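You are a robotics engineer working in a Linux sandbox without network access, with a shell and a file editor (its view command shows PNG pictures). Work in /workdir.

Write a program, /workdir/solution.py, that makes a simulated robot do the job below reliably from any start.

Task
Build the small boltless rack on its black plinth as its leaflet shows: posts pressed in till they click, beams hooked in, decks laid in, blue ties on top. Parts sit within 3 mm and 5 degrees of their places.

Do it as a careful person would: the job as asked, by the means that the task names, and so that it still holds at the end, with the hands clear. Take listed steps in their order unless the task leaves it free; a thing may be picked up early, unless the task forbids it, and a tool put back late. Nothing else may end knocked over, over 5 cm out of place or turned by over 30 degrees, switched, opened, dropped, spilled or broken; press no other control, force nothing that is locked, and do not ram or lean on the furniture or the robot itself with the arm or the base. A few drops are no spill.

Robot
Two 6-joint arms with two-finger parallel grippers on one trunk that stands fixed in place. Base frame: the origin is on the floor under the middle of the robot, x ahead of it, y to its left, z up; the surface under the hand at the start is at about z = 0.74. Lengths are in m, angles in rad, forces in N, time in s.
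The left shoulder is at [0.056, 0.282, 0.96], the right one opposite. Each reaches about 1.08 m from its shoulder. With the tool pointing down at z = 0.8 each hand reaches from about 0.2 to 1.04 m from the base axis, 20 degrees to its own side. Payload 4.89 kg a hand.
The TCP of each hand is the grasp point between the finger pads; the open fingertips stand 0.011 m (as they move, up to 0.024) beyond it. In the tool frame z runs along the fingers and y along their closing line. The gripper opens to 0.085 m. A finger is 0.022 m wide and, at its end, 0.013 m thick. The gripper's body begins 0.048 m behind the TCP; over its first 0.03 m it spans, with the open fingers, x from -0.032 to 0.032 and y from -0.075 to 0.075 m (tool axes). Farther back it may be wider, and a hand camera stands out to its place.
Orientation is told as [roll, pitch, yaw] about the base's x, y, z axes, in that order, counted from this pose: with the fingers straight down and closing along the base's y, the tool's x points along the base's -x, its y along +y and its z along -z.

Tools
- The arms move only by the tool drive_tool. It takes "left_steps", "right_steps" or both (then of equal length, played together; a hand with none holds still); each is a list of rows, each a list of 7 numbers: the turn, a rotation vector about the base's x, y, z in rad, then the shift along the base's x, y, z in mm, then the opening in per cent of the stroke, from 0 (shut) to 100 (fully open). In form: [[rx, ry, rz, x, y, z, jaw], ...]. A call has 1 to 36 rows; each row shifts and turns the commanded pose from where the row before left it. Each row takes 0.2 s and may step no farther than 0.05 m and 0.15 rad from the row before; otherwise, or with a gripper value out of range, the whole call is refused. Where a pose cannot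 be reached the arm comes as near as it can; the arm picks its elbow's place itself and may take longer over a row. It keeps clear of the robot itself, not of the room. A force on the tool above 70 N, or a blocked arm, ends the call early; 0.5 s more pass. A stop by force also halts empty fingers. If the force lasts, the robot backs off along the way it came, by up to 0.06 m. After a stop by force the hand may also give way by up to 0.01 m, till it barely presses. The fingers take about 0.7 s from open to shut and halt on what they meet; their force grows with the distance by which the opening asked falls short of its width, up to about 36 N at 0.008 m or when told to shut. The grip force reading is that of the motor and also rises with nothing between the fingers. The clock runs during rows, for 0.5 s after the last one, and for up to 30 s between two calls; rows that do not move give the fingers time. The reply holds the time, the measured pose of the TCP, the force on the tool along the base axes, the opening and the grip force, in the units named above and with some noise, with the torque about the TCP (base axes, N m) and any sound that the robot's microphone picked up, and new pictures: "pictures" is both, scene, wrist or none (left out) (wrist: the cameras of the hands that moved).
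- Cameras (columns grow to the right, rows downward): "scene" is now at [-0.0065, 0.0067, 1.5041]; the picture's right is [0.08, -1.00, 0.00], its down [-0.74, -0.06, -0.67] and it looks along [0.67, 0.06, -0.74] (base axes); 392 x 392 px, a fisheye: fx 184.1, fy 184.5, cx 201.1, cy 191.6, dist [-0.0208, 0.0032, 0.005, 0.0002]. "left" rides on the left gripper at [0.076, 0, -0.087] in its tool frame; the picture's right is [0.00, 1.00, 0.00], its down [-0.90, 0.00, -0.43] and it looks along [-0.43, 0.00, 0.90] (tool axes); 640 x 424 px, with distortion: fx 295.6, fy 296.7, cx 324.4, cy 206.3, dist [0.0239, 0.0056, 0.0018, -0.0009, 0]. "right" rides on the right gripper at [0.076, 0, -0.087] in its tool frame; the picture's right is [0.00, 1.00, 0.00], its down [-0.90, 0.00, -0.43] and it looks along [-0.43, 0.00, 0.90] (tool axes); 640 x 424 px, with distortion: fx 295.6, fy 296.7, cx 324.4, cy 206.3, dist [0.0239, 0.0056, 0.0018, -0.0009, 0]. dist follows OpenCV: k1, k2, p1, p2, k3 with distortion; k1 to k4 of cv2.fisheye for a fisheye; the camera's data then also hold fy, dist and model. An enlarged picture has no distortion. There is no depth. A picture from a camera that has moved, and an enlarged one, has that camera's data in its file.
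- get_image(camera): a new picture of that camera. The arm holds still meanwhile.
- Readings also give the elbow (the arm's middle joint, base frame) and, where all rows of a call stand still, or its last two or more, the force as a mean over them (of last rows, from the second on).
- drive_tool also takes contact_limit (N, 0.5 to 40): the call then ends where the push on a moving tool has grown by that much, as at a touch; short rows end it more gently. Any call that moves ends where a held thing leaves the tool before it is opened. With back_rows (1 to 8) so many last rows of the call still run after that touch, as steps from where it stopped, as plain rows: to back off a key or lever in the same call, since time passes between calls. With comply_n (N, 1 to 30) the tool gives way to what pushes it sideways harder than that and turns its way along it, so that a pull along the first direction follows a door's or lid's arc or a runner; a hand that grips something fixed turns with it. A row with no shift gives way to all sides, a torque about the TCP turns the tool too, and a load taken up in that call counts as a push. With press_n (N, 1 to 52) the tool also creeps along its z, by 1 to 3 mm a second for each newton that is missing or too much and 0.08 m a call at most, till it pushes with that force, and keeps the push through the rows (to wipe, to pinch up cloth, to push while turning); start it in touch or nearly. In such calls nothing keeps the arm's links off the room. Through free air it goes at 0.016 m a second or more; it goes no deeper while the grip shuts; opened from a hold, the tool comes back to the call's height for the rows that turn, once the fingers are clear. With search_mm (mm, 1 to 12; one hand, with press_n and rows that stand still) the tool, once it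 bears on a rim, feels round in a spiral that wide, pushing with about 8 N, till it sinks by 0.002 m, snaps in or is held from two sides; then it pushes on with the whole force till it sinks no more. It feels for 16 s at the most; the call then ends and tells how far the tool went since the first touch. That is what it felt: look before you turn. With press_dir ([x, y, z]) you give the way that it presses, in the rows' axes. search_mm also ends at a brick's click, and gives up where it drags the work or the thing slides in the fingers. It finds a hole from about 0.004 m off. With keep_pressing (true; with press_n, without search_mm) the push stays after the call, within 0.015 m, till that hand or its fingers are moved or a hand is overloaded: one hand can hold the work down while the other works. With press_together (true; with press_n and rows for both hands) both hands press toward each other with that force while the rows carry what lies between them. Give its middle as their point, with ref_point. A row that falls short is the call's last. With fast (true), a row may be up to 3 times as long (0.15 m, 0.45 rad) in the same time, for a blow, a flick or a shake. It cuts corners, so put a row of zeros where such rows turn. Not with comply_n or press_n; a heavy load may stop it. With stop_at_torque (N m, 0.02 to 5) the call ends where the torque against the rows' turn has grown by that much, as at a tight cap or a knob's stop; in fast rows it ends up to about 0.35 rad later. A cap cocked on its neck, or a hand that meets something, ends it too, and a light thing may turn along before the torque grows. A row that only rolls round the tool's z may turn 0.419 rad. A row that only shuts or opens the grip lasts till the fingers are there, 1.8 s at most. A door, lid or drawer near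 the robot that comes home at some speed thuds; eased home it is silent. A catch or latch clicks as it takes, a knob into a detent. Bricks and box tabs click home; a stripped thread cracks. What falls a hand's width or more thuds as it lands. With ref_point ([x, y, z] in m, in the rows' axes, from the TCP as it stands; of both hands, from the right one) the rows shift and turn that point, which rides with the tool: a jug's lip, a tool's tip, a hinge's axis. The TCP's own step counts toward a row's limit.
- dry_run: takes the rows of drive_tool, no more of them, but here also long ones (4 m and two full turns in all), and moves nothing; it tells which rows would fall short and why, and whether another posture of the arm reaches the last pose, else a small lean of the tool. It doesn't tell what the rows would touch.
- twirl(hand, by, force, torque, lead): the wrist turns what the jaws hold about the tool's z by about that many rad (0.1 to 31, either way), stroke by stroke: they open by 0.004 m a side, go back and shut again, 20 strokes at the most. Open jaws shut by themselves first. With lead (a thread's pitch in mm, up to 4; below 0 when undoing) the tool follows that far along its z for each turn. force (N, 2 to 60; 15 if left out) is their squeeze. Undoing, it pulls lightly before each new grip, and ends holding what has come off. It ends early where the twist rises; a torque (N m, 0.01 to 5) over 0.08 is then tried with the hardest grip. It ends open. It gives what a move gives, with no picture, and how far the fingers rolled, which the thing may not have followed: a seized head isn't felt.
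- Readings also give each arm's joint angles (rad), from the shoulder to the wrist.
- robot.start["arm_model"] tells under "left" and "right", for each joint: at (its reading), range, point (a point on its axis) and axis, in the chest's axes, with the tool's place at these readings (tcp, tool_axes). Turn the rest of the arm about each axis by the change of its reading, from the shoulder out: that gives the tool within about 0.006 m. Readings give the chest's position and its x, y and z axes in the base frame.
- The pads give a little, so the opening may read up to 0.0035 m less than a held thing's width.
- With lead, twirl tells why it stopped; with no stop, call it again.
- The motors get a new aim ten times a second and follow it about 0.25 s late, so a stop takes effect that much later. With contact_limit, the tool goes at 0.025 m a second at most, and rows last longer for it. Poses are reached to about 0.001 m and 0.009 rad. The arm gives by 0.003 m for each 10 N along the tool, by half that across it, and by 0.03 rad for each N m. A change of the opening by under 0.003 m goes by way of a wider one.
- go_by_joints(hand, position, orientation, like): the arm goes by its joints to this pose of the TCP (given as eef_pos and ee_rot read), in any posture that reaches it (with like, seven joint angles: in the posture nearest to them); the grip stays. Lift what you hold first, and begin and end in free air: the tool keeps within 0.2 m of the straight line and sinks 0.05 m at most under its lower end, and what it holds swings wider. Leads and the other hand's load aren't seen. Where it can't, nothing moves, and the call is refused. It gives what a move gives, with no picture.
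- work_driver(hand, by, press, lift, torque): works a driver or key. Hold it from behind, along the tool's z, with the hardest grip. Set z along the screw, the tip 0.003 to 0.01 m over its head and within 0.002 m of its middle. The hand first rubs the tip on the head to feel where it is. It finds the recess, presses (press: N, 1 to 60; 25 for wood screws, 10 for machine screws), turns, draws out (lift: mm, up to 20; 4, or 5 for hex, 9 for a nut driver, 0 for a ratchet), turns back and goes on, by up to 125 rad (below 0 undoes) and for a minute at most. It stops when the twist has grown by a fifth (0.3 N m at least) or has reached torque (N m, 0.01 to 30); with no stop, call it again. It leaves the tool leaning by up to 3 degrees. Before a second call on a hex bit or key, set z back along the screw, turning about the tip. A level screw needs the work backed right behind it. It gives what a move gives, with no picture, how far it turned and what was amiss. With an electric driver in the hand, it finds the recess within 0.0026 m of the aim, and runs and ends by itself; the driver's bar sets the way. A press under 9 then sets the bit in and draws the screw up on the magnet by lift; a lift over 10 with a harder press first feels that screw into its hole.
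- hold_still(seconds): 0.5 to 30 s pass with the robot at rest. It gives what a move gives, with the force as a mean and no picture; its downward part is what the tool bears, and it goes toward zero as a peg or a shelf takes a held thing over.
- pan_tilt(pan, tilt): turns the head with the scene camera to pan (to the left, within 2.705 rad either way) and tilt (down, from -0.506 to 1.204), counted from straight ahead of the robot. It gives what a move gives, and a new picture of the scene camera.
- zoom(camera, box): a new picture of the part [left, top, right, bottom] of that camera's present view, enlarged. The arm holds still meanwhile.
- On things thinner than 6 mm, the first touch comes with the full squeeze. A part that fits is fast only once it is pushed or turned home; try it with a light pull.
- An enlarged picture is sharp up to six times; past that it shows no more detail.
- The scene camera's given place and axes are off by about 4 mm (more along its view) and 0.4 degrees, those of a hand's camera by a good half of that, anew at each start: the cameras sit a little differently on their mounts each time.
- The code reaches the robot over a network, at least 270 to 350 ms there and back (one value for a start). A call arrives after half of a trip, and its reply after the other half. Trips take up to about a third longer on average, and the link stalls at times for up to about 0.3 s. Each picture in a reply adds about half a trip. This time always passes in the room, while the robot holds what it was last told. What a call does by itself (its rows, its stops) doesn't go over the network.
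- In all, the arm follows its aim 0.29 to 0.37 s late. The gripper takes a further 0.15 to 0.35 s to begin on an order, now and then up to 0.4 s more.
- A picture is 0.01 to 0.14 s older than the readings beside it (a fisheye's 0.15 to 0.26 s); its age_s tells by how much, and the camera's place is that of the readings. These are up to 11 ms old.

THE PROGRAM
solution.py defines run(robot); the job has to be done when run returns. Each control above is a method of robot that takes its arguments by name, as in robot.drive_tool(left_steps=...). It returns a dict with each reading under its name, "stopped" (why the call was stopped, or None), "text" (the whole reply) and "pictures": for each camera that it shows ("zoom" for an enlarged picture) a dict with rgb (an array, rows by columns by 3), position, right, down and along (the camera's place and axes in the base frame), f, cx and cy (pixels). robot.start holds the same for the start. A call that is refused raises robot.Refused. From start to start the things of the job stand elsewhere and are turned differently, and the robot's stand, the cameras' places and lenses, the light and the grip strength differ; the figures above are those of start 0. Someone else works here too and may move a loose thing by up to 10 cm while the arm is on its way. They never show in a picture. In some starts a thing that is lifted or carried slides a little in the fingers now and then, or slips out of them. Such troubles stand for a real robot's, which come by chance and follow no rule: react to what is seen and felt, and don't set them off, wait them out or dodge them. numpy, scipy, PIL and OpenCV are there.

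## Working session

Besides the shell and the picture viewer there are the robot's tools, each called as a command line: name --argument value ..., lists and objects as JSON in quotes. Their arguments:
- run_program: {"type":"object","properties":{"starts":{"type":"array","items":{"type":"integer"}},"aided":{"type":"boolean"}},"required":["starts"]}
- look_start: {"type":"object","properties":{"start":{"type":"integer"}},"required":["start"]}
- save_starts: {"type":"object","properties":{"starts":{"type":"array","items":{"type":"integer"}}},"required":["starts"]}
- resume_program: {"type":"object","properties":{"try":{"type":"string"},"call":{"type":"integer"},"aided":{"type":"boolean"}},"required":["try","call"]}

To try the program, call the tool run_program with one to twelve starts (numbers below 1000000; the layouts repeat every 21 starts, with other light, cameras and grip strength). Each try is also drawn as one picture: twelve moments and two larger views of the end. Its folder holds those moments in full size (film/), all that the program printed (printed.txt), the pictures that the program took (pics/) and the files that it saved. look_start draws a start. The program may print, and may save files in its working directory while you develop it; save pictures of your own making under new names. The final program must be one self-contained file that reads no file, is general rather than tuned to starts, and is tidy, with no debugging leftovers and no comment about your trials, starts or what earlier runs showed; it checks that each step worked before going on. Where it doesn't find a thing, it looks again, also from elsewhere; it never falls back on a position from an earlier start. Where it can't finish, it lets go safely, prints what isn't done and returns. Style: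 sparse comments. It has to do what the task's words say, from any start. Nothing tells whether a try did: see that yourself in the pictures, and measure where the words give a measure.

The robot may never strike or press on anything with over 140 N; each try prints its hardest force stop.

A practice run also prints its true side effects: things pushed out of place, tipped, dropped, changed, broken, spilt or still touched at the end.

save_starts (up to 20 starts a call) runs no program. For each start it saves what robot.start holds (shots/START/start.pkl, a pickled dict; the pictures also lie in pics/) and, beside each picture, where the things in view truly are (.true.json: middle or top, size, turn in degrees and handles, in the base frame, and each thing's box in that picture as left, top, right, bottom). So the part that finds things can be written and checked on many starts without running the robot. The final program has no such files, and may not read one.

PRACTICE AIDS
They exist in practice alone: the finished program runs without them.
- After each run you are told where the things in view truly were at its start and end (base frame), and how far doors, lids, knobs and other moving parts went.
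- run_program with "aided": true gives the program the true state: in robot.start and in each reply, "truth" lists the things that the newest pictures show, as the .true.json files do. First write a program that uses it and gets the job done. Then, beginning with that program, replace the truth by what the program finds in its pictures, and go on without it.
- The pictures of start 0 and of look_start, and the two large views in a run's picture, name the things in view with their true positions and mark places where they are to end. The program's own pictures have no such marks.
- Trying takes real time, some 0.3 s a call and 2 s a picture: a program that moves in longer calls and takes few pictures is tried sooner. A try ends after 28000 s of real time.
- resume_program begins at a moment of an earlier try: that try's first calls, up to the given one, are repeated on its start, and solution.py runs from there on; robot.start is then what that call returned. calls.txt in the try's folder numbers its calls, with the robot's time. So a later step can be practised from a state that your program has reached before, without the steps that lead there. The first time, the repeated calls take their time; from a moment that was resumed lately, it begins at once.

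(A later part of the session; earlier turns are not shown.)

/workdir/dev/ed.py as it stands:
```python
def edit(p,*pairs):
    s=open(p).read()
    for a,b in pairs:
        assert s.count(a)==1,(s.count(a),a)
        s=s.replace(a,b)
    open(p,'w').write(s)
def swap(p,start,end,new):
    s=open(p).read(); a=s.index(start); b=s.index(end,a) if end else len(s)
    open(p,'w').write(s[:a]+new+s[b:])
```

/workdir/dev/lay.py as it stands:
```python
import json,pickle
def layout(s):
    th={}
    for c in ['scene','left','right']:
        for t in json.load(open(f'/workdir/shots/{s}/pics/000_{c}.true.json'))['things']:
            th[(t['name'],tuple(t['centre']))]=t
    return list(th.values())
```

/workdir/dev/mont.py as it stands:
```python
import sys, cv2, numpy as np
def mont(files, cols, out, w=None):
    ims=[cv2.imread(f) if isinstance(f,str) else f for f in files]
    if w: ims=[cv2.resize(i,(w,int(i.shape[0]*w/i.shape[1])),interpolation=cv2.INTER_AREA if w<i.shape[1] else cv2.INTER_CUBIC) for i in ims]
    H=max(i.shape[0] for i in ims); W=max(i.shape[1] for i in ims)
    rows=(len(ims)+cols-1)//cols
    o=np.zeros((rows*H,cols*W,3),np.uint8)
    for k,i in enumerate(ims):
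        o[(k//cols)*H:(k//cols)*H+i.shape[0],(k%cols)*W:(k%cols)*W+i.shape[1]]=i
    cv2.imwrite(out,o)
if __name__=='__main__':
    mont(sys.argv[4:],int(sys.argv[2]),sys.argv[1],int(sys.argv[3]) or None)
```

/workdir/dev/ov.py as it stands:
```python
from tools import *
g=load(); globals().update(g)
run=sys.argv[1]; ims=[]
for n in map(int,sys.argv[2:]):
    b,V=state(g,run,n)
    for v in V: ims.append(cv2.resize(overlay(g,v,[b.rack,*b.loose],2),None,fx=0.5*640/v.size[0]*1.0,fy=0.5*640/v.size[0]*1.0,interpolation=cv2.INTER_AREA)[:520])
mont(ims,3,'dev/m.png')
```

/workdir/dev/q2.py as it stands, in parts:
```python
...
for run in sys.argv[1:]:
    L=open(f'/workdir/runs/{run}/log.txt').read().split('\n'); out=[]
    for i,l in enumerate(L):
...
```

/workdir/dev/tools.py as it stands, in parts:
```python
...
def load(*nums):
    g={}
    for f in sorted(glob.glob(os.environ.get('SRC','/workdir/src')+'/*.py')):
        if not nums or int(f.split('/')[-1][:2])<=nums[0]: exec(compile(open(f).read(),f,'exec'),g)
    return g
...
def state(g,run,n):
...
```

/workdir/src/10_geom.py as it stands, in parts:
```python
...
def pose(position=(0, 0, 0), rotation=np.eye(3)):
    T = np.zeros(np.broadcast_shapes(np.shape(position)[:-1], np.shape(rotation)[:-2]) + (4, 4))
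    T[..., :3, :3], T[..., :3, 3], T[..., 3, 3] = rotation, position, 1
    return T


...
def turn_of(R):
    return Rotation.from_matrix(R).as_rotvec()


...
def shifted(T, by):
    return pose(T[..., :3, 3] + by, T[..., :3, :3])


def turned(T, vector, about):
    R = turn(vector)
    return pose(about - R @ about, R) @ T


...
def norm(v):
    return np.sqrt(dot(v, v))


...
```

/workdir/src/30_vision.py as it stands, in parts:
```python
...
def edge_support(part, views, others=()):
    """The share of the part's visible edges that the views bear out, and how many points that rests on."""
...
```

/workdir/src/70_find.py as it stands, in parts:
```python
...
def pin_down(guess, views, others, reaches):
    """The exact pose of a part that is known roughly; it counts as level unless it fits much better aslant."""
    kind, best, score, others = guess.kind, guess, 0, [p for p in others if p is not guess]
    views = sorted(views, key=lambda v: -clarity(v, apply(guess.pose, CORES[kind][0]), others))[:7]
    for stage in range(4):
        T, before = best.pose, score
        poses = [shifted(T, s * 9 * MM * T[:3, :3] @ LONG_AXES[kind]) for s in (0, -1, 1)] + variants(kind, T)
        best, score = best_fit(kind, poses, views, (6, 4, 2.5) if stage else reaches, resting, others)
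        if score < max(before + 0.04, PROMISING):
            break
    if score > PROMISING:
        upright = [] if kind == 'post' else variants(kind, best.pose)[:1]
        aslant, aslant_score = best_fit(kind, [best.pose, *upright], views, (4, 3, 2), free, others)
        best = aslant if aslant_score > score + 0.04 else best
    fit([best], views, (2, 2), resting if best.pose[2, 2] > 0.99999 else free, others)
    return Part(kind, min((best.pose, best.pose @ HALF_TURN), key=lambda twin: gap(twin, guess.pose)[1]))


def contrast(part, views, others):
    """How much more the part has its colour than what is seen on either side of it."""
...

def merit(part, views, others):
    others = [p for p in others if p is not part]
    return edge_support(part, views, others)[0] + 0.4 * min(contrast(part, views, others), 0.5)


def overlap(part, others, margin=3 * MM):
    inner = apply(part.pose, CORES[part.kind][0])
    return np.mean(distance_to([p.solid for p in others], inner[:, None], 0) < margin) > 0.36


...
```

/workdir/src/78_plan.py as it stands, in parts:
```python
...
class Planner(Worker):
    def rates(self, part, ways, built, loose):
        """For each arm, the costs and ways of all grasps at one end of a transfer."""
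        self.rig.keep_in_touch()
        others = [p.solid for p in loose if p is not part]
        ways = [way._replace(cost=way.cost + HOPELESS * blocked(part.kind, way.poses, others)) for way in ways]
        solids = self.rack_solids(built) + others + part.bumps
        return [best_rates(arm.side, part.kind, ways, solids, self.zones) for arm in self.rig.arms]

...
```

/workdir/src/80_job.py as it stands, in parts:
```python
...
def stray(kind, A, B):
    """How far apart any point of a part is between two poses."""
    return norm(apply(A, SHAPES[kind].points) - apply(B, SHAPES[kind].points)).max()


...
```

View /workdir/dev/m.png

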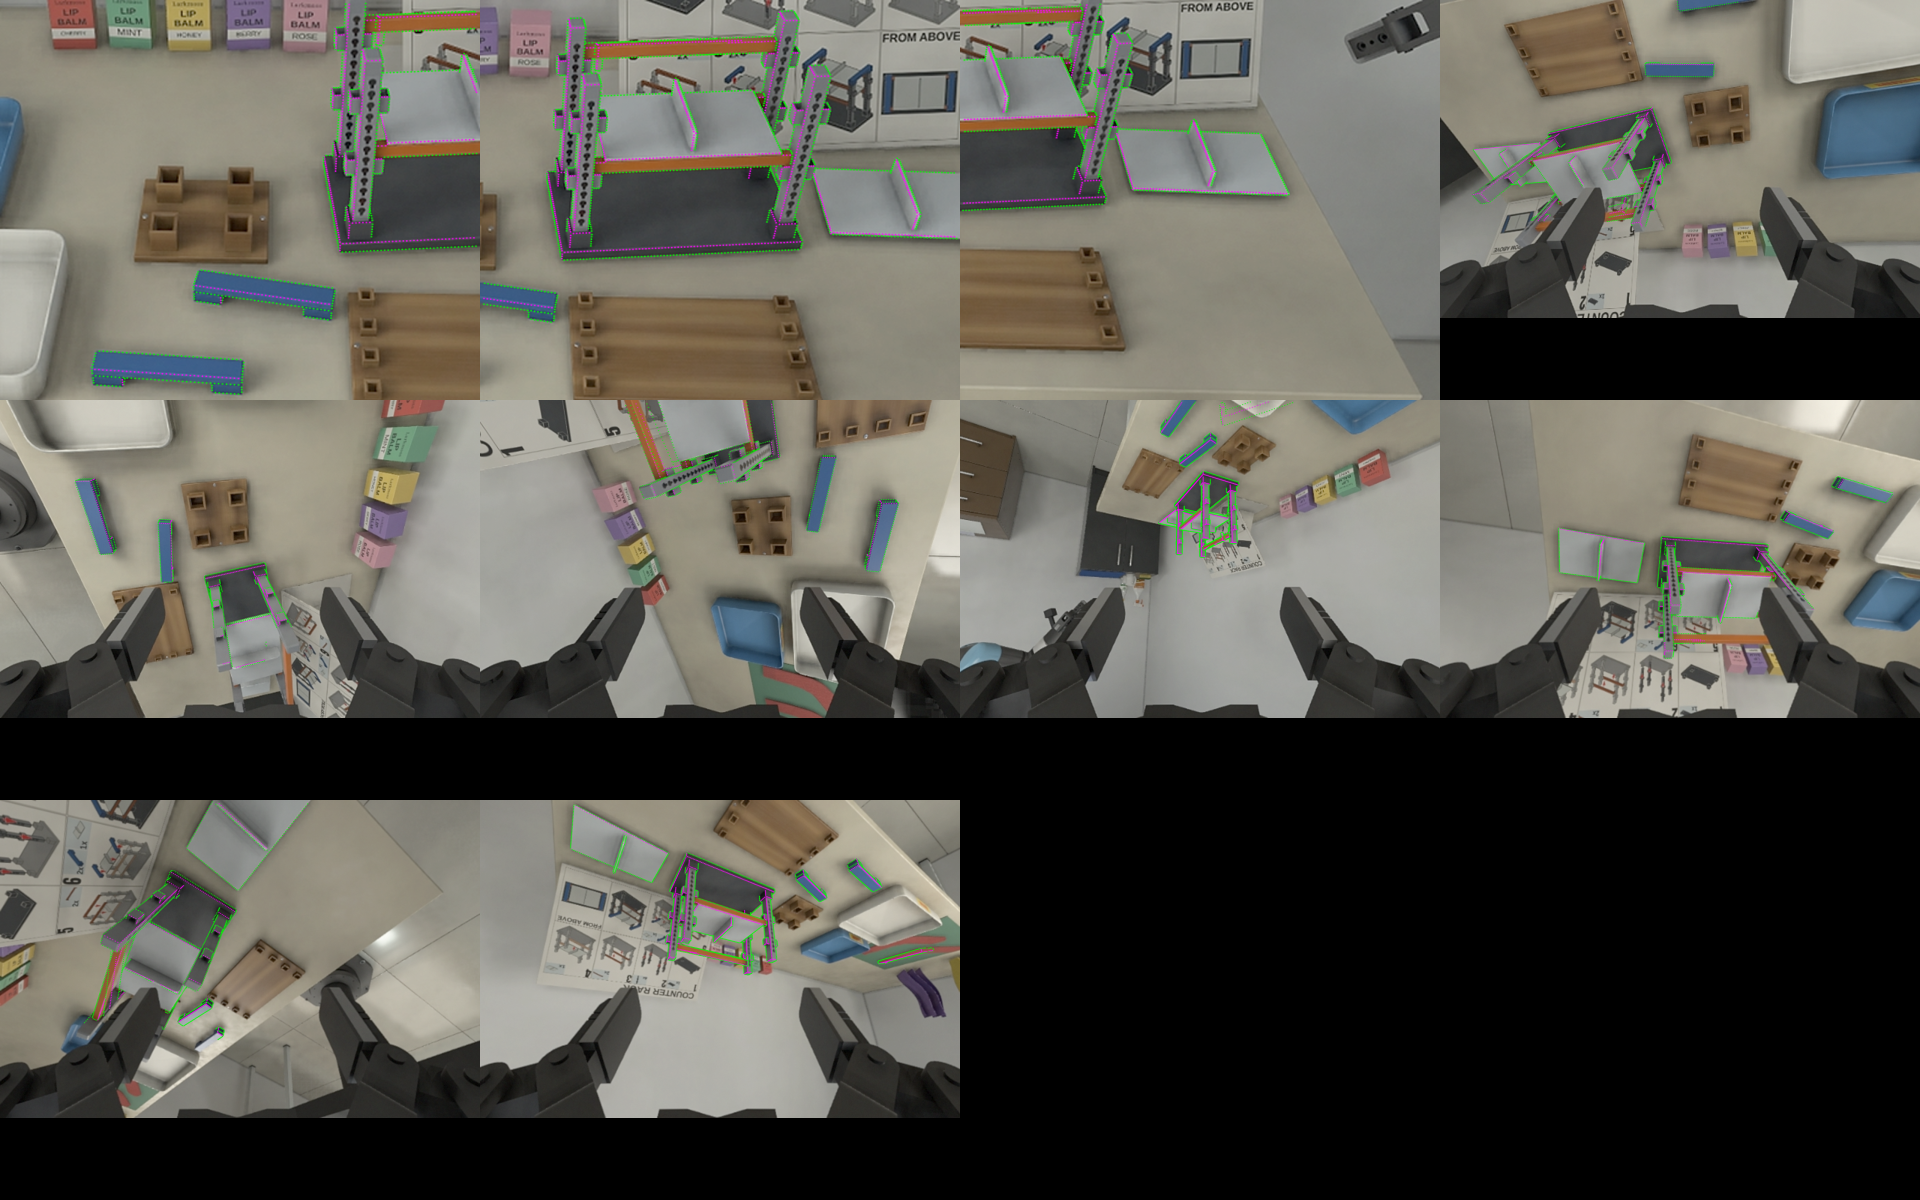

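```bash
cd /workdir/dev; python3 - <<'E'
from ed import edit, swap
swap('/workdir/src/70_find.py','def merit(part','def overlap(part','''def merit(part, views, others):
    """How sure it is that the part is there; one view alone does not make it likely."""
    others = [p for p in others if p is not part]
    supports, counts = np.array([edge_support(part, [view], others) for view in views]).T
    witnesses = np.sum((supports > 0.25) & (counts > 30))
    return (supports @ counts / max(counts.sum(), 1) + 0.4 * min(contrast(part, views, others), 0.5)) * min(witnesses / 2, 1)


''')
E
cat > q17.py <<'E'
from tools import *
g=load(); globals().update(g)
def pp(T): return '[%s|%s]' % (' '.join('%.1f' % v for v in T[:3, 3] * 1000), ' '.join('%.1f' % v for v in np.degrees(turn_of(T[:3, :3]))))
rng=np.random.default_rng(0)
for run in sys.argv[1:]:
    out=[]; t0=time.process_time()
    for l in open(f'/workdir/runs/{run}/log.txt'):
        if ' transfer ' in l: start=np.array(l.split('from [')[1].split('|')[0].split(),float)/1000
        if ' prelook ' not in l: continue
        n=int(l.split()[-1][1:]); b,V=state(g,run,n)
        p=min(b.loose,key=lambda p:norm(p.pose[:3,3]-start)); ref=p.pose; known=[b.rack,*b.loose]; s0=edge_support(p,V,known)[0]
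        p.pose=shifted(turned(ref,rng.normal(0,0.01,3),p.middle),rng.normal(0,0.001,3))
        p.pose=pin_down(p,V,known,(7,5,3)).pose; d=stray(p.kind,ref,p.pose); s1=edge_support(p,V,known)[0]
        out.append('%s%.1f'%(p.kind[0],d*1000) if d<0.0012 else '\n   v%d %s %s %.2f -> %s %.2f\n'%(n,p.kind,pp(ref),s0,pp(p.pose),s1))
    print(run,'%.0fs'%(time.process_time()-t0),*out,flush=True)
E
(timeout 550 python3 -u q17.py 029_start61 029_start52 029_start53 029_start56 029_start57 027_start105 > /tmp/a1.txt 2>&1 &) ; timeout 550 python3 -u q17.py 029_start58 029_start59 028_start45 028_start46 028_start47 028_start48 028_start50 028_start54 027_start123 > /tmp/b1.txt 2>&1; while pgrep -f q17.py >/dev/null; do sleep 2; done; cat /tmp/a1.txt /tmp/b1.txt | grep -v "^ *$"
```

```text
029_start61 65s p0.2 p0.0 p0.1 p0.3 b0.0 
   v23 beam [772.3 28.8 784.5|-112.0 139.2 -7.9] 0.70 -> [774.7 26.1 744.8|0.8 -5.2 -102.3] 0.80
 b0.1 
   v25 beam [771.9 29.0 784.9|-111.8 138.9 -8.2] 0.68 -> [774.6 26.3 745.1|-5.1 -1.0 77.6] 0.79
 b0.0 
   v27 beam [771.9 29.0 785.0|-111.9 138.9 -8.2] 0.69 -> [774.6 26.3 745.2|-5.2 -1.1 77.6] 0.79
 b0.1 
   v29 beam [772.0 28.7 784.7|-111.9 138.9 -8.1] 0.69 -> [774.8 26.1 744.8|-5.1 -1.0 77.6] 0.81
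 b0.1 
   v31 beam [772.4 29.0 784.8|-111.9 139.1 -7.9] 0.65 -> [774.8 26.3 745.1|0.9 -5.0 -102.3] 0.77
   v32 beam [774.2 26.0 742.8|-0.0 -0.0 -101.9] 0.54 -> [773.7 26.4 742.6|-2.7 0.7 -102.3] 0.60
   v33 beam [772.1 28.5 784.8|-111.9 139.1 -8.0] 0.69 -> [774.6 26.2 745.0|-4.8 -0.8 77.6] 0.80
 b0.2 
   v35 beam [772.2 28.7 784.9|-112.0 139.1 -7.8] 0.68 -> [774.7 26.1 745.1|1.0 -5.3 -102.3] 0.79
 b0.1 
   v37 beam [771.8 29.5 785.3|-111.8 139.0 -8.1] 0.68 -> [774.4 26.4 745.5|1.1 -5.4 -102.4] 0.79
   v38 beam [773.7 26.9 744.6|-0.0 -0.0 -102.1] 0.53 -> [774.2 26.8 743.5|-1.2 -1.9 -102.5] 0.67
   v39 beam [772.3 28.5 784.5|-112.0 139.2 -7.8] 0.70 -> [774.7 25.9 744.8|-4.8 -0.8 77.6] 0.80
   v40 beam [774.2 26.2 742.9|-0.0 -0.0 -102.1] 0.55 -> [773.8 26.4 743.1|-2.6 -0.5 -102.6] 0.65
   v41 beam [772.2 28.5 784.7|-112.0 139.2 -8.0] 0.68 -> [774.7 26.1 744.9|-4.9 -0.7 77.5] 0.79
   v42 beam [774.1 26.0 743.2|-0.0 -0.0 -101.9] 0.55 -> [773.1 25.9 743.8|-3.0 -0.3 -102.5] 0.69
   v43 beam [772.2 28.8 784.8|-112.0 139.2 -7.9] 0.68 -> [774.7 26.2 745.0|0.9 -5.3 -102.4] 0.77
 b0.0 
   v45 beam [772.1 28.8 784.8|-111.9 139.1 -8.0] 0.69 -> [774.6 26.1 745.0|1.0 -5.2 -102.3] 0.80
   v46 beam [774.1 26.0 743.5|-0.0 -0.0 -102.0] 0.55 -> [772.9 26.0 743.8|-3.7 0.5 -102.5] 0.61
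   v47 beam [772.3 28.3 784.5|-112.0 139.2 -7.8] 0.70 -> [774.7 25.8 744.7|0.8 -5.2 -102.3] 0.79
   v48 beam [772.2 29.1 784.7|-112.1 139.3 -7.7] 0.72 -> [774.5 25.8 744.9|0.8 -5.3 -102.3] 0.78
 b0.1 d0.0 
   v66 beam [616.8 32.8 739.1|-0.0 -0.0 -97.2] 0.61 -> [616.6 31.3 739.1|-0.0 -0.0 -97.3] 0.63
029_start52 37s p0.9 p0.3 p0.0 p0.1 p0.0 p0.1 p0.0 b0.1 b0.1 
   v30 beam [727.5 -33.3 749.6|0.0 -0.0 89.9] 0.57 -> [729.1 -33.9 749.1|-2.7 -3.0 89.9] 0.64
 b0.0 b0.0 d0.0 b0.1 b0.1 
   v54 beam [690.7 -33.8 749.0|-0.0 -0.0 89.9] 0.64 -> [692.0 -34.4 748.4|-2.4 -2.4 89.8] 0.68
   v56 beam [690.8 -33.7 749.9|0.0 -0.0 -90.1] 0.55 -> [692.4 -34.5 749.1|2.5 -2.7 -90.1] 0.62
 d0.0 t0.0 t0.3
029_start53 22s p0.3 p0.1 
   v9 post [879.1 293.4 741.3|0.0 -0.0 126.5] 0.55 -> [878.6 292.8 741.5|0.0 0.0 123.9] 0.52
 p0.1 b0.0 b0.0 d0.1 b0.0 
   v41 beam [763.4 -84.0 750.2|-0.0 -0.0 -90.2] 0.69 -> [765.3 -84.5 749.5|3.6 -3.3 -90.1] 0.78
 d0.0 d0.0 t0.1 
   v60 tie [654.3 202.5 740.7|-0.0 0.0 138.3] 0.67 -> [653.8 203.5 740.1|7.9 -1.7 138.4] 0.64
029_start56 21s p0.0 p0.0 p0.0 p0.0 b0.2 b0.0 d0.0 b0.1 
   v41 beam [762.8 -107.8 746.6|-0.0 -0.0 -86.0] 0.65 -> [763.7 -108.7 746.9|0.7 -2.8 -86.1] 0.81
 d0.9 t0.1 t0.1
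029_start57 27s p0.2 p0.0 p0.1 p0.2 p0.0 b0.1 b0.0 d0.0 b0.0 b0.0 d0.0 
   v55 tie [991.9 281.2 754.6|26.9 86.5 -27.5] 0.55 -> [1004.6 276.1 742.7|-2.2 -8.4 -34.6] 0.57
 t0.8 t0.1 t0.0
027_start105 27s p0.1 p0.0 
   v5 post [905.2 -115.6 765.9|42.6 -84.2 -91.5] 0.51 -> [902.2 -113.4 767.4|44.6 -84.2 -92.7] 0.51
 p0.1 p0.8 p0.1 p0.1 p0.0 p0.0 p0.0 p0.0 p0.0
029_start58 25s p0.2 p0.1 p0.0 p1.0 b0.1 b0.0 d0.0 b0.1 
   v41 beam [727.7 -30.8 787.1|-123.3 127.9 -6.6] 0.63 -> [730.5 -32.1 747.4|-4.0 -1.7 87.8] 0.70
   v42 beam [728.6 -28.6 748.1|-0.0 -0.0 -91.8] 0.54 -> [730.4 -32.4 746.9|1.5 -3.9 -92.3] 0.68
   v43 beam [728.6 -28.9 748.5|-0.0 -0.0 -91.8] 0.54 -> [730.3 -32.1 747.7|1.6 -4.0 -92.1] 0.68
 d0.0 t0.6 
   v61 tie [657.0 109.8 739.4|-0.0 -0.0 -149.3] 0.67 -> [655.1 109.8 740.2|-6.4 -2.8 -149.6] 0.70
029_start59 22s p0.1 p0.2 p0.0 p0.1 b0.5 b0.0 d0.0 b0.0 
   v41 beam [703.7 -136.5 749.0|0.0 -0.0 -90.0] 0.69 -> [703.7 -135.2 749.0|0.0 0.0 -90.0] 0.68
 d0.0 
   v53 tie [1012.8 232.8 743.0|0.0 -0.0 -81.2] 0.63 -> [1012.7 231.9 743.2|-1.9 -2.6 -81.5] 0.70
 t0.0
028_start45 22s p0.0 p0.1 p0.2 p0.3 b0.0 b0.1 d0.0 b0.0 b0.0 d0.0 t0.1 t0.0
028_start46 21s p0.0 p0.0 b0.0 p0.0 p0.0 b0.1 b0.1 d0.0 
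   v39 beam [690.8 -131.9 750.7|0.0 -0.0 -90.0] 0.65 -> [692.0 -134.0 750.0|2.1 -2.3 -90.1] 0.70
   v45 beam [727.3 -134.3 750.6|-0.0 -0.0 -90.2] 0.66 -> [728.8 -134.8 750.1|2.7 -2.8 -90.1] 0.72
 d0.0 t0.1 t0.0
028_start47 20s p0.1 p0.1 p0.0 p0.0 
   v17 beam [596.1 174.9 745.1|0.0 -0.0 46.1] 0.62 -> [595.9 174.4 745.2|-0.1 -1.4 46.7] 0.69
 b0.0 d0.0 b0.0 b0.1 d0.0 
   v53 tie [809.9 389.1 741.0|0.0 0.0 124.0] 0.50 -> [810.4 388.4 740.9|-2.9 1.9 123.9] 0.55
 t0.1
028_start48 20s p0.0 p0.0 p0.1 
   v13 post [650.1 277.5 740.3|-0.0 -0.0 -158.3] 0.47 -> [650.1 277.8 741.8|-0.0 -0.0 -157.3] 0.47
 b0.1 b0.0 d0.1 b0.0 b0.0 d0.0 
   v53 tie [855.4 385.6 740.9|-0.0 0.0 -116.9] 0.68 -> [854.9 384.9 741.1|-2.9 -1.4 -116.9] 0.72
 t0.1
028_start50 23s p0.1 
   v7 post [868.7 240.8 743.3|-54.4 52.7 81.0] 0.44 -> [869.2 239.9 742.2|-54.3 52.1 81.0] 0.45
   v8 post [868.7 241.9 743.9|-54.6 52.5 80.6] 0.45 -> [868.8 239.7 742.7|-54.4 52.2 80.8] 0.48
 p0.0 p0.0 b0.0 
   v26 beam [763.2 -82.6 751.3|0.0 -0.0 -90.2] 0.56 -> [765.6 -84.5 750.4|4.6 -4.1 -90.1] 0.64
 d0.1 
   v38 beam [726.4 -82.9 750.8|-0.0 -0.0 89.8] 0.60 -> [728.1 -83.9 750.0|-2.8 -3.3 89.8] 0.65
 b0.0 d0.0 t0.0 t0.2
028_start54 23s p0.0 p0.0 p0.0 p0.0 
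   v17 beam [606.3 142.8 744.8|-0.0 -0.0 -145.2] 0.67 -> [606.0 142.7 743.8|-1.4 -0.2 -145.1] 0.76
 b0.0 d0.0 b0.0 
   v41 beam [569.5 230.3 749.4|0.0 0.0 -134.9] 0.64 -> [569.1 231.4 749.5|-0.8 3.4 -135.0] 0.70
 d0.0 
   v53 tie [784.6 378.1 742.7|-0.0 0.0 -32.3] 0.04 -> [770.2 362.9 741.8|0.0 -0.0 -33.5] 0.05
 t0.1 t0.1
027_start123 18s p0.1 p0.0 p0.0 p0.1 b0.0 b0.1 b0.0 d0.1 d0.0 
   v37 deck [887.4 -99.9 860.5|3.2 4.0 89.3] 0.61 -> [888.0 -100.5 860.6|3.2 3.7 89.2] 0.69
```

```bash
cd /workdir; sed -i 's/aslant_score > score + 0.04/aslant_score > score + 0.08/' src/70_find.py; grep -E "transfer|onward|TROUBLE|survey|prelook|pulled|pressed" runs/029_start57/log.txt | cut -c1-230 | sed -n '1,4p;/upper deck/,$p'; echo; grep -E -B2 "TROUBLE" runs/029_start52/log.txt runs/029_start53/log.txt -h | cut -c1-230;  grep -A1 -h "survey" runs/029_start52/log.txt runs/029_start53/log.txt | cut -c1-200; python3 dev/ov.py 029_start57 55 56
```

```text
  23 60 survey 0 10 d 0.82 d 0.79 b 0.83 b 0.76 b 0.73 b 0.67 t 0.82 t 0.67 p 0.70 p 0.70 p 0.66 p 0.65 v0
23 60 transfer far right post right cost 0.1 from [735.4 203.2 740.6|0.0 -0.0 -82.3] grasp [0.0 -3.5 201.0|-119.3 119.3 15.7] twist 0 lean 0 tool [915.1 -98.3 956.9|-0.4 -15.0 -3.2]
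  28 100 prelook [-0.6 -0.6 1.0|-0.0 -0.0 0.1] 0.53 0.71 v1
TROUBLE 34 the post slipped out of the fingers
395 1072 transfer upper deck left cost 0.2 from [698.0 -227.6 740.8|0.0 0.0 95.0] grasp [0.0 2.3 39.2|122.0 122.0 -10.7] twist 0 lean 0 tool [871.1 14.0 965.3|-0.3 -10.0 -3.3]
  402 1100 prelook [-0.5 -0.2 0.3|0.0 0.0 0.0] 0.68 0.82 v49
436 1197 transfer DRAG tie left cost 8.1 from [1050.0 174.6 740.3|-0.0 0.0 -35.6] grasp [-9.3 12.5 45.7|-166.3 0.0 -68.9] twist 0 lean 0 tool [1004.2 290.4 785.9|-55.9 17.9 135.0]
  442 1237 pressed F [ 0.  -0.2  3.9] T [-0.04 -0.03  0.01] w 0.2 load  
  443 1244 pulled F [ 0.1 -2.2  3.3] T [-0.01 -0.03  0.  ] w 0.2 load  
  448 1253 prelook [-14.0 -2.8 14.4|-0.8 89.4 0.5] 0.56 0.76 v55
448 1253 transfer HANDOVER tie left cost 7.1 from [991.9 281.2 754.6|26.9 86.5 -27.5] grasp [-21.0 -20.0 16.5|-69.3 69.3 -69.3] twist 8 lean 67 tool [656.2 -39.7 1087.2|-27.1 -36.1 -5.5] taker [0.0 28.2 27.7|111.6 -111.6 27.8] [70
  453 1281 prelook [13.9 3.3 12.4|-0.0 -89.4 0.3] 0.64 0.84 v56
453 1281 transfer left tie left cost 2.0 from [1004.1 276.7 740.9|-0.0 0.0 -34.5] grasp [0.0 -5.9 32.2|-116.4 116.4 20.5] twist 0 lean 0 tool [873.4 124.4 981.3|-0.6 -20.0 -3.3]
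  458 1299 prelook [0.3 -0.3 0.4|-0.0 0.0 -0.2] 0.67 0.87 v57
485 1380 transfer right tie right cost 0.5 from [682.2 264.3 740.3|0.0 0.0 167.9] grasp [0.0 3.0 33.0|122.0 122.0 -10.7] twist 0 lean 0 tool [863.6 -95.9 982.4|-0.3 -10.0 -3.2]
  491 1413 prelook [-0.2 -1.0 0.6|-0.0 0.0 0.0] 0.72 0.92 v62
  539 1572 survey 12 10 v67

  97 245 grasp F [-0.04 -0.08 -0.02] T [-0.03  0.05  0.02] w 16.2 load  
    call 99 drive_tool stopped in row 9 (left hand): the held thing left the tool; the commanded pose is now the measured one
TROUBLE 99 the post slipped out of the fingers
--
171 450 transfer near left post left cost 2.4 from [781.8 176.9 750.2|38.6 -102.9 -103.3] grasp [0.0 20.2 193.4|80.2 80.2 -61.5] twist 0 lean 0 tool [788.2 85.6 949.4|4.4 -74.9 5.7]
  176 465 prelook [0.5 0.5 0.6|0.1 0.2 -1.4] 0.57 0.77 v17
TROUBLE 177 the left hand met something
--
  284 778 prelook [1.4 0.1 0.6|-0.0 -0.0 0.1] 0.57 0.72 v30
  288 788 grasp F [ 0.04 -0.16  0.36] T [0.06 0.01 0.  ] w 9.9 load  
TROUBLE 289 the beam slipped out of the fingers
--
  483 1410 prelook [-2.1 1.3 3.7|-0.0 0.0 -0.1] 0.62 0.82 v54
  487 1429 grasp F [0.06 0.11 0.14] T [-0.03  0.04  0.01] w 10.0 load  
TROUBLE 488 the beam slipped out of the fingers
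--
  371 882 grasp F [ 0.16 -0.31 -0.01] T [ 0.   -0.04  0.02] w 3.8 load  
    call 373 drive_tool stopped in row 9 (right hand): the held thing left the tool; the commanded pose is now the measured one
TROUBLE 373 the deck slipped out of the fingers
  23 56 survey 0 10 d 0.83 d 0.75 b 0.78 b 0.76 b 0.73 b 0.67 t 0.67 t 0.65 p 0.72 p 0.69 p 0.67 p 0.66 v0
23 56 transfer far right post right cost 0.1 from [721.4 196.7 739.9|0.0 -0.0 -51.8] grasp [0.0 -3.5 201.0|-119.3 119.3 15.7] twist 0 lean 0 tool [934.0 -119.8 956.9|0.9 -15.0 6.5]
--
  120 305 survey 2 10 d 0.86 d 0.79 b 0.73 b 0.73 b 0.70 b 0.68 t 0.81 t 0.69 p 0.70 p 0.63 v10
  120 305 misfit far right post [0.0 0.0 -0.1|-0.0 0.0 0.0] 0.48 1078.00
--
  198 528 survey 3 10 d 0.80 d 0.73 b 0.74 b 0.73 b 0.68 b 0.68 t 0.80 t 0.69 p 0.68 v18
  198 528 misfit far left post [-0.0 0.0 -0.2|-0.0 -0.0 -0.0] 0.56 1443.60
--
  310 844 survey 5 10 d 0.83 d 0.76 b 0.77 b 0.77 b 0.75 t 0.83 t 0.72 v31
  310 844 misfit lower far beam [-0.0 -0.0 -0.1|0.0 0.0 0.0] 0.72 1129.80
--
  509 1502 survey 8 10 d 0.82 b 0.81 t 0.82 t 0.73 v55
  509 1502 misfit upper far beam [-0.0 0.0 0.3|0.0 0.0 -0.0] 0.64 859.00
--
  693 2069 survey 12 10 v78
  693 2069 misfit left tie [0.0 0.0 0.5|-0.0 -0.0 -0.0] 0.62 882.40
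--
  23 60 survey 0 10 d 0.77 d 0.70 b 0.76 b 0.71 b 0.71 b 0.66 t 0.73 t 0.66 p 0.72 p 0.68 p 0.66 p 0.64 v0
23 60 transfer far left post left cost 0.7 from [1010.6 138.6 739.8|0.0 0.0 39.4] grasp [0.0 9.5 197.5|100.8 100.8 -41.8] twist 0 lean 0 tool [947.6 23.3 953.4|0.9 -45.0 2.2]
--
  394 960 survey 9 10 d 0.77 t 0.74 t 0.73 v48
394 960 transfer upper deck right cost 0.2 from [713.2 -303.3 741.1|0.0 0.0 92.5] grasp [0.0 2.3 39.2|122.0 122.0 -10.7] twist 0 lean 0 tool [907.3 -88.4 965.1|0.2 -10.0 2.3]
--
  529 1381 survey 12 10 v65
  529 1381 misfit left tie [0.0 0.0 0.7|-0.1 0.0 0.0] 0.52 694.80
```

View /workdir/dev/m.png

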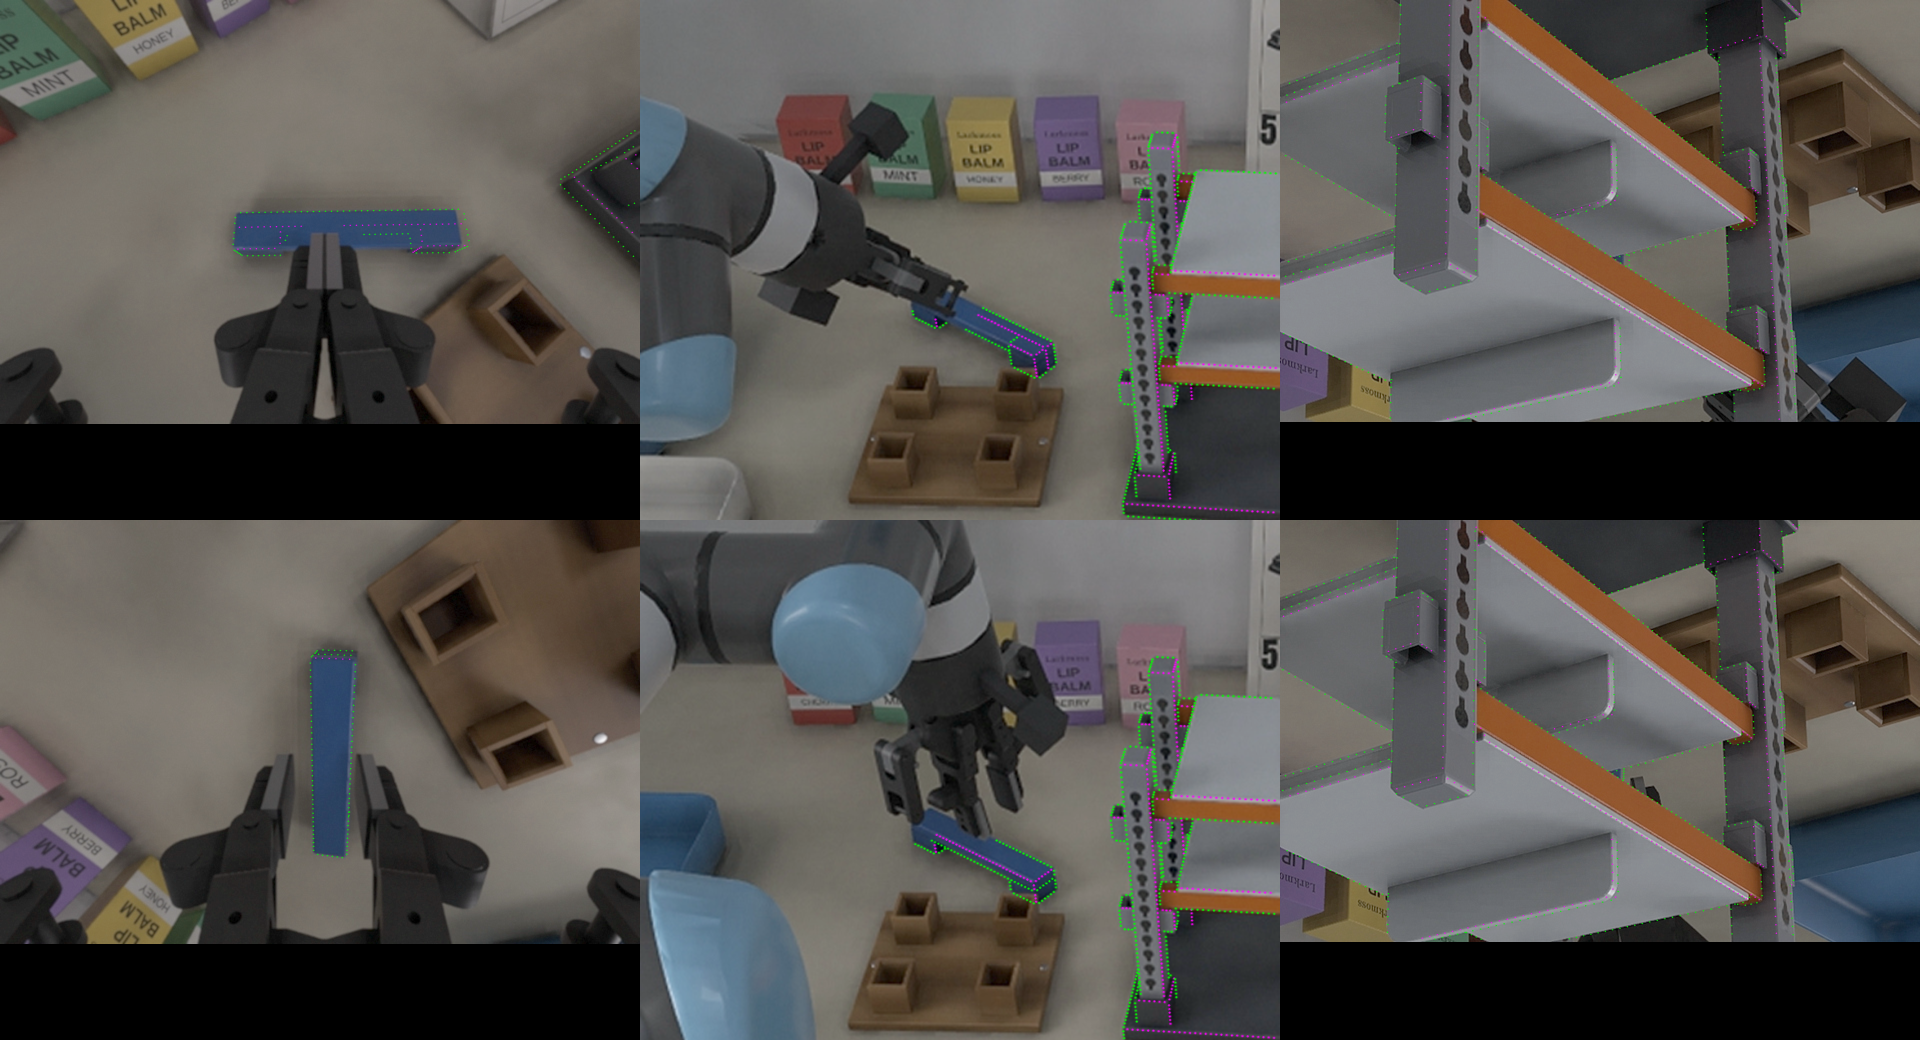

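```bash
cd /workdir && cat dev/mk.sh && cat dev/log.py && cat dev/final.py && wc -l src/*.py && ls runs | tail -20 && df -h /workdir | tail -1 && free -m
```

```text
#!/bin/bash
# usage: mk.sh [dev files]  -> solution.py
cd /workdir; cat src/*.py "$@" > solution.py; python3 -m pyflakes solution.py 2>/dev/null; python3 -c "compile(open('solution.py').read(),'s','exec')"; wc -l solution.py


import pickle, time, sys, traceback
np.set_printoptions(precision=2, suppress=True, linewidth=200)
def pp(T): return '[%s|%s]' % (' '.join('%.1f' % v for v in T[:3, 3] * 1000), ' '.join('%.1f' % v for v in np.degrees(turn_of(T[:3, :3]))))
LOG = []; TEXT = open('log.txt', 'w')
def say(*a):
    print(*a, file=TEXT, flush=True)
def pack(v, rig):
    who = 'scene' if v.camera is rig.head else [a.name for a in rig.arms if a.camera is v.camera][0]
    return dict(who=who, jpg=cv2.imencode('.jpg', v.rgb.astype(np.uint8), [cv2.IMWRITE_JPEG_QUALITY, 98, cv2.IMWRITE_JPEG_SAMPLING_FACTOR, cv2.IMWRITE_JPEG_SAMPLING_FACTOR_444])[1], given=v.given, focal=v.focal, centre=v.centre, lens=v.lens, fisheye=v.fisheye, balls=v.balls,
                screens=[(s.boxes, T) for s, T in v.screens], err=v.camera.error.copy(), expected=v.camera.expected.copy(), tone=v.camera.table_tone)
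def note(self, tag, *args, views=None, arm=None, transfer=None):
    rig = self.rig
    out = [pp(a) if np.shape(a) == (4, 4) else '%.2f' % a if isinstance(a, float) else str(a) for a in args]
    if transfer:
        t = transfer; G = t.grasp
        out += [t.slot.name if t.slot else ('HANDOVER ' if t.taker else 'DETOUR ' if t.width else 'DRAG ') + t.part.kind, t.arm.name, 'cost %.1f' % t.cost, 'from', pp(t.part.pose), 'grasp', pp(G), 'twist %.0f' % (t.way_out.cost / 0.3 if t.way_out else 0),
                'lean %.0f' % np.degrees(np.arccos(min(1, t.way_in.poses[0][2, 2]))), 'tool', pp(t.way_in.poses[0] @ G @ pose(rotation=TOOL_DOWN))]
        if t.taker: out += ['taker', pp(t.taker.grasp), pp(t.way_in.poses[0] @ t.taker.grasp @ pose(rotation=TOOL_DOWN))]
    if arm:
        out += ['F', arm.force, 'T', arm.reading('torque'), 'w %.1f' % (arm.width * 1000), 'load', pp(inverse(self.rack.pose) @ arm.load.pose) if arm.load else '', (rig.reply["stopped"] or "")[:17]]
    if views:
        LOG.append(dict(tag=tag, n=len(LOG), views=[pack(v, rig) for v in views], rack=(self.rack.pose, [s.name for s in self.built]), loose=[(p.kind, p.pose) for p in self.loose],
                        arms=[(a.tool, a.width, a.load and self.loose.index(a.load)) for a in rig.arms]))
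        pickle.dump(LOG[-1], open('v%03d.pkl' % (len(LOG) - 1), 'wb')); LOG[-1] = None
        out.append('v%d' % (len(LOG) - 1))
    say('%s%d %.0f' % ('' if transfer else '  ', CALLS[0], rig.reply['time_s']), tag, *out)
Builder.note = note
CALLS = [0]; LIMIT = [2400]
_call = Rig.call
def call(self, tool, **a):
    CALLS[0] += 1
    r = _call(self, tool, **a)
    heard = [l for l in r['text'].split('\n') if l and not l.startswith(('time_s', 'left_', 'right_', 'chest', 'head pan', 'left joints', 'right joints', 'stopped in', 'hardest', 'stops so')) and tool == 'drive_tool']
    if r.get('time_s', 0) > LIMIT[0]: raise SystemExit('too long')
    st = r.get("stopped") or ""
    if heard or st and "as much as was asked" not in st: say("    call", CALLS[0], tool, st, *[h[:150] for h in heard])
    return r
Rig.call = call
_init = Trouble.__init__
def tinit(self, *a):
    _init(self, *a); say('TROUBLE', CALLS[0], *a)
Trouble.__init__ = tinit
import glob,re,subprocess
s=''.join(open(f).read() for f in sorted(glob.glob('/workdir/src/*.py')))
s=s.replace("    def note(self, *args, **kwargs):\n        pass\n\n","")
s=''.join(l for l in s.splitlines(True) if 'self.note(' not in l and '#DEV' not in l)
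open('/workdir/solution.py','w').write(s)
compile(s,'s','exec'); print(len(s.splitlines()),'lines; longest',max(map(len,s.splitlines())))
print(subprocess.run('python3 -m pyflakes /workdir/solution.py',shell=True,capture_output=True,text=True))
    83 src/10_geom.py
   105 src/20_shapes.py
   248 src/30_vision.py
   193 src/40_body.py
   155 src/50_grasps.py
   156 src/60_robot.py
   227 src/70_find.py
    99 src/75_moves.py
   227 src/78_plan.py
   519 src/80_job.py
  2012 total
026_start106
026_start107
026_start109
027_start105
027_start113
027_start123
028_start45
028_start46
028_start47
028_start48
028_start50
028_start54
029_start49
029_start52
029_start53
029_start56
029_start57
029_start58
029_start59
029_start61
/dev/vda        252G  7.6G   74G  10% /
               total        used        free      shared  buff/cache   available
Mem:            3987         349        3439          13         423        3637
Swap:              0           0           0
```

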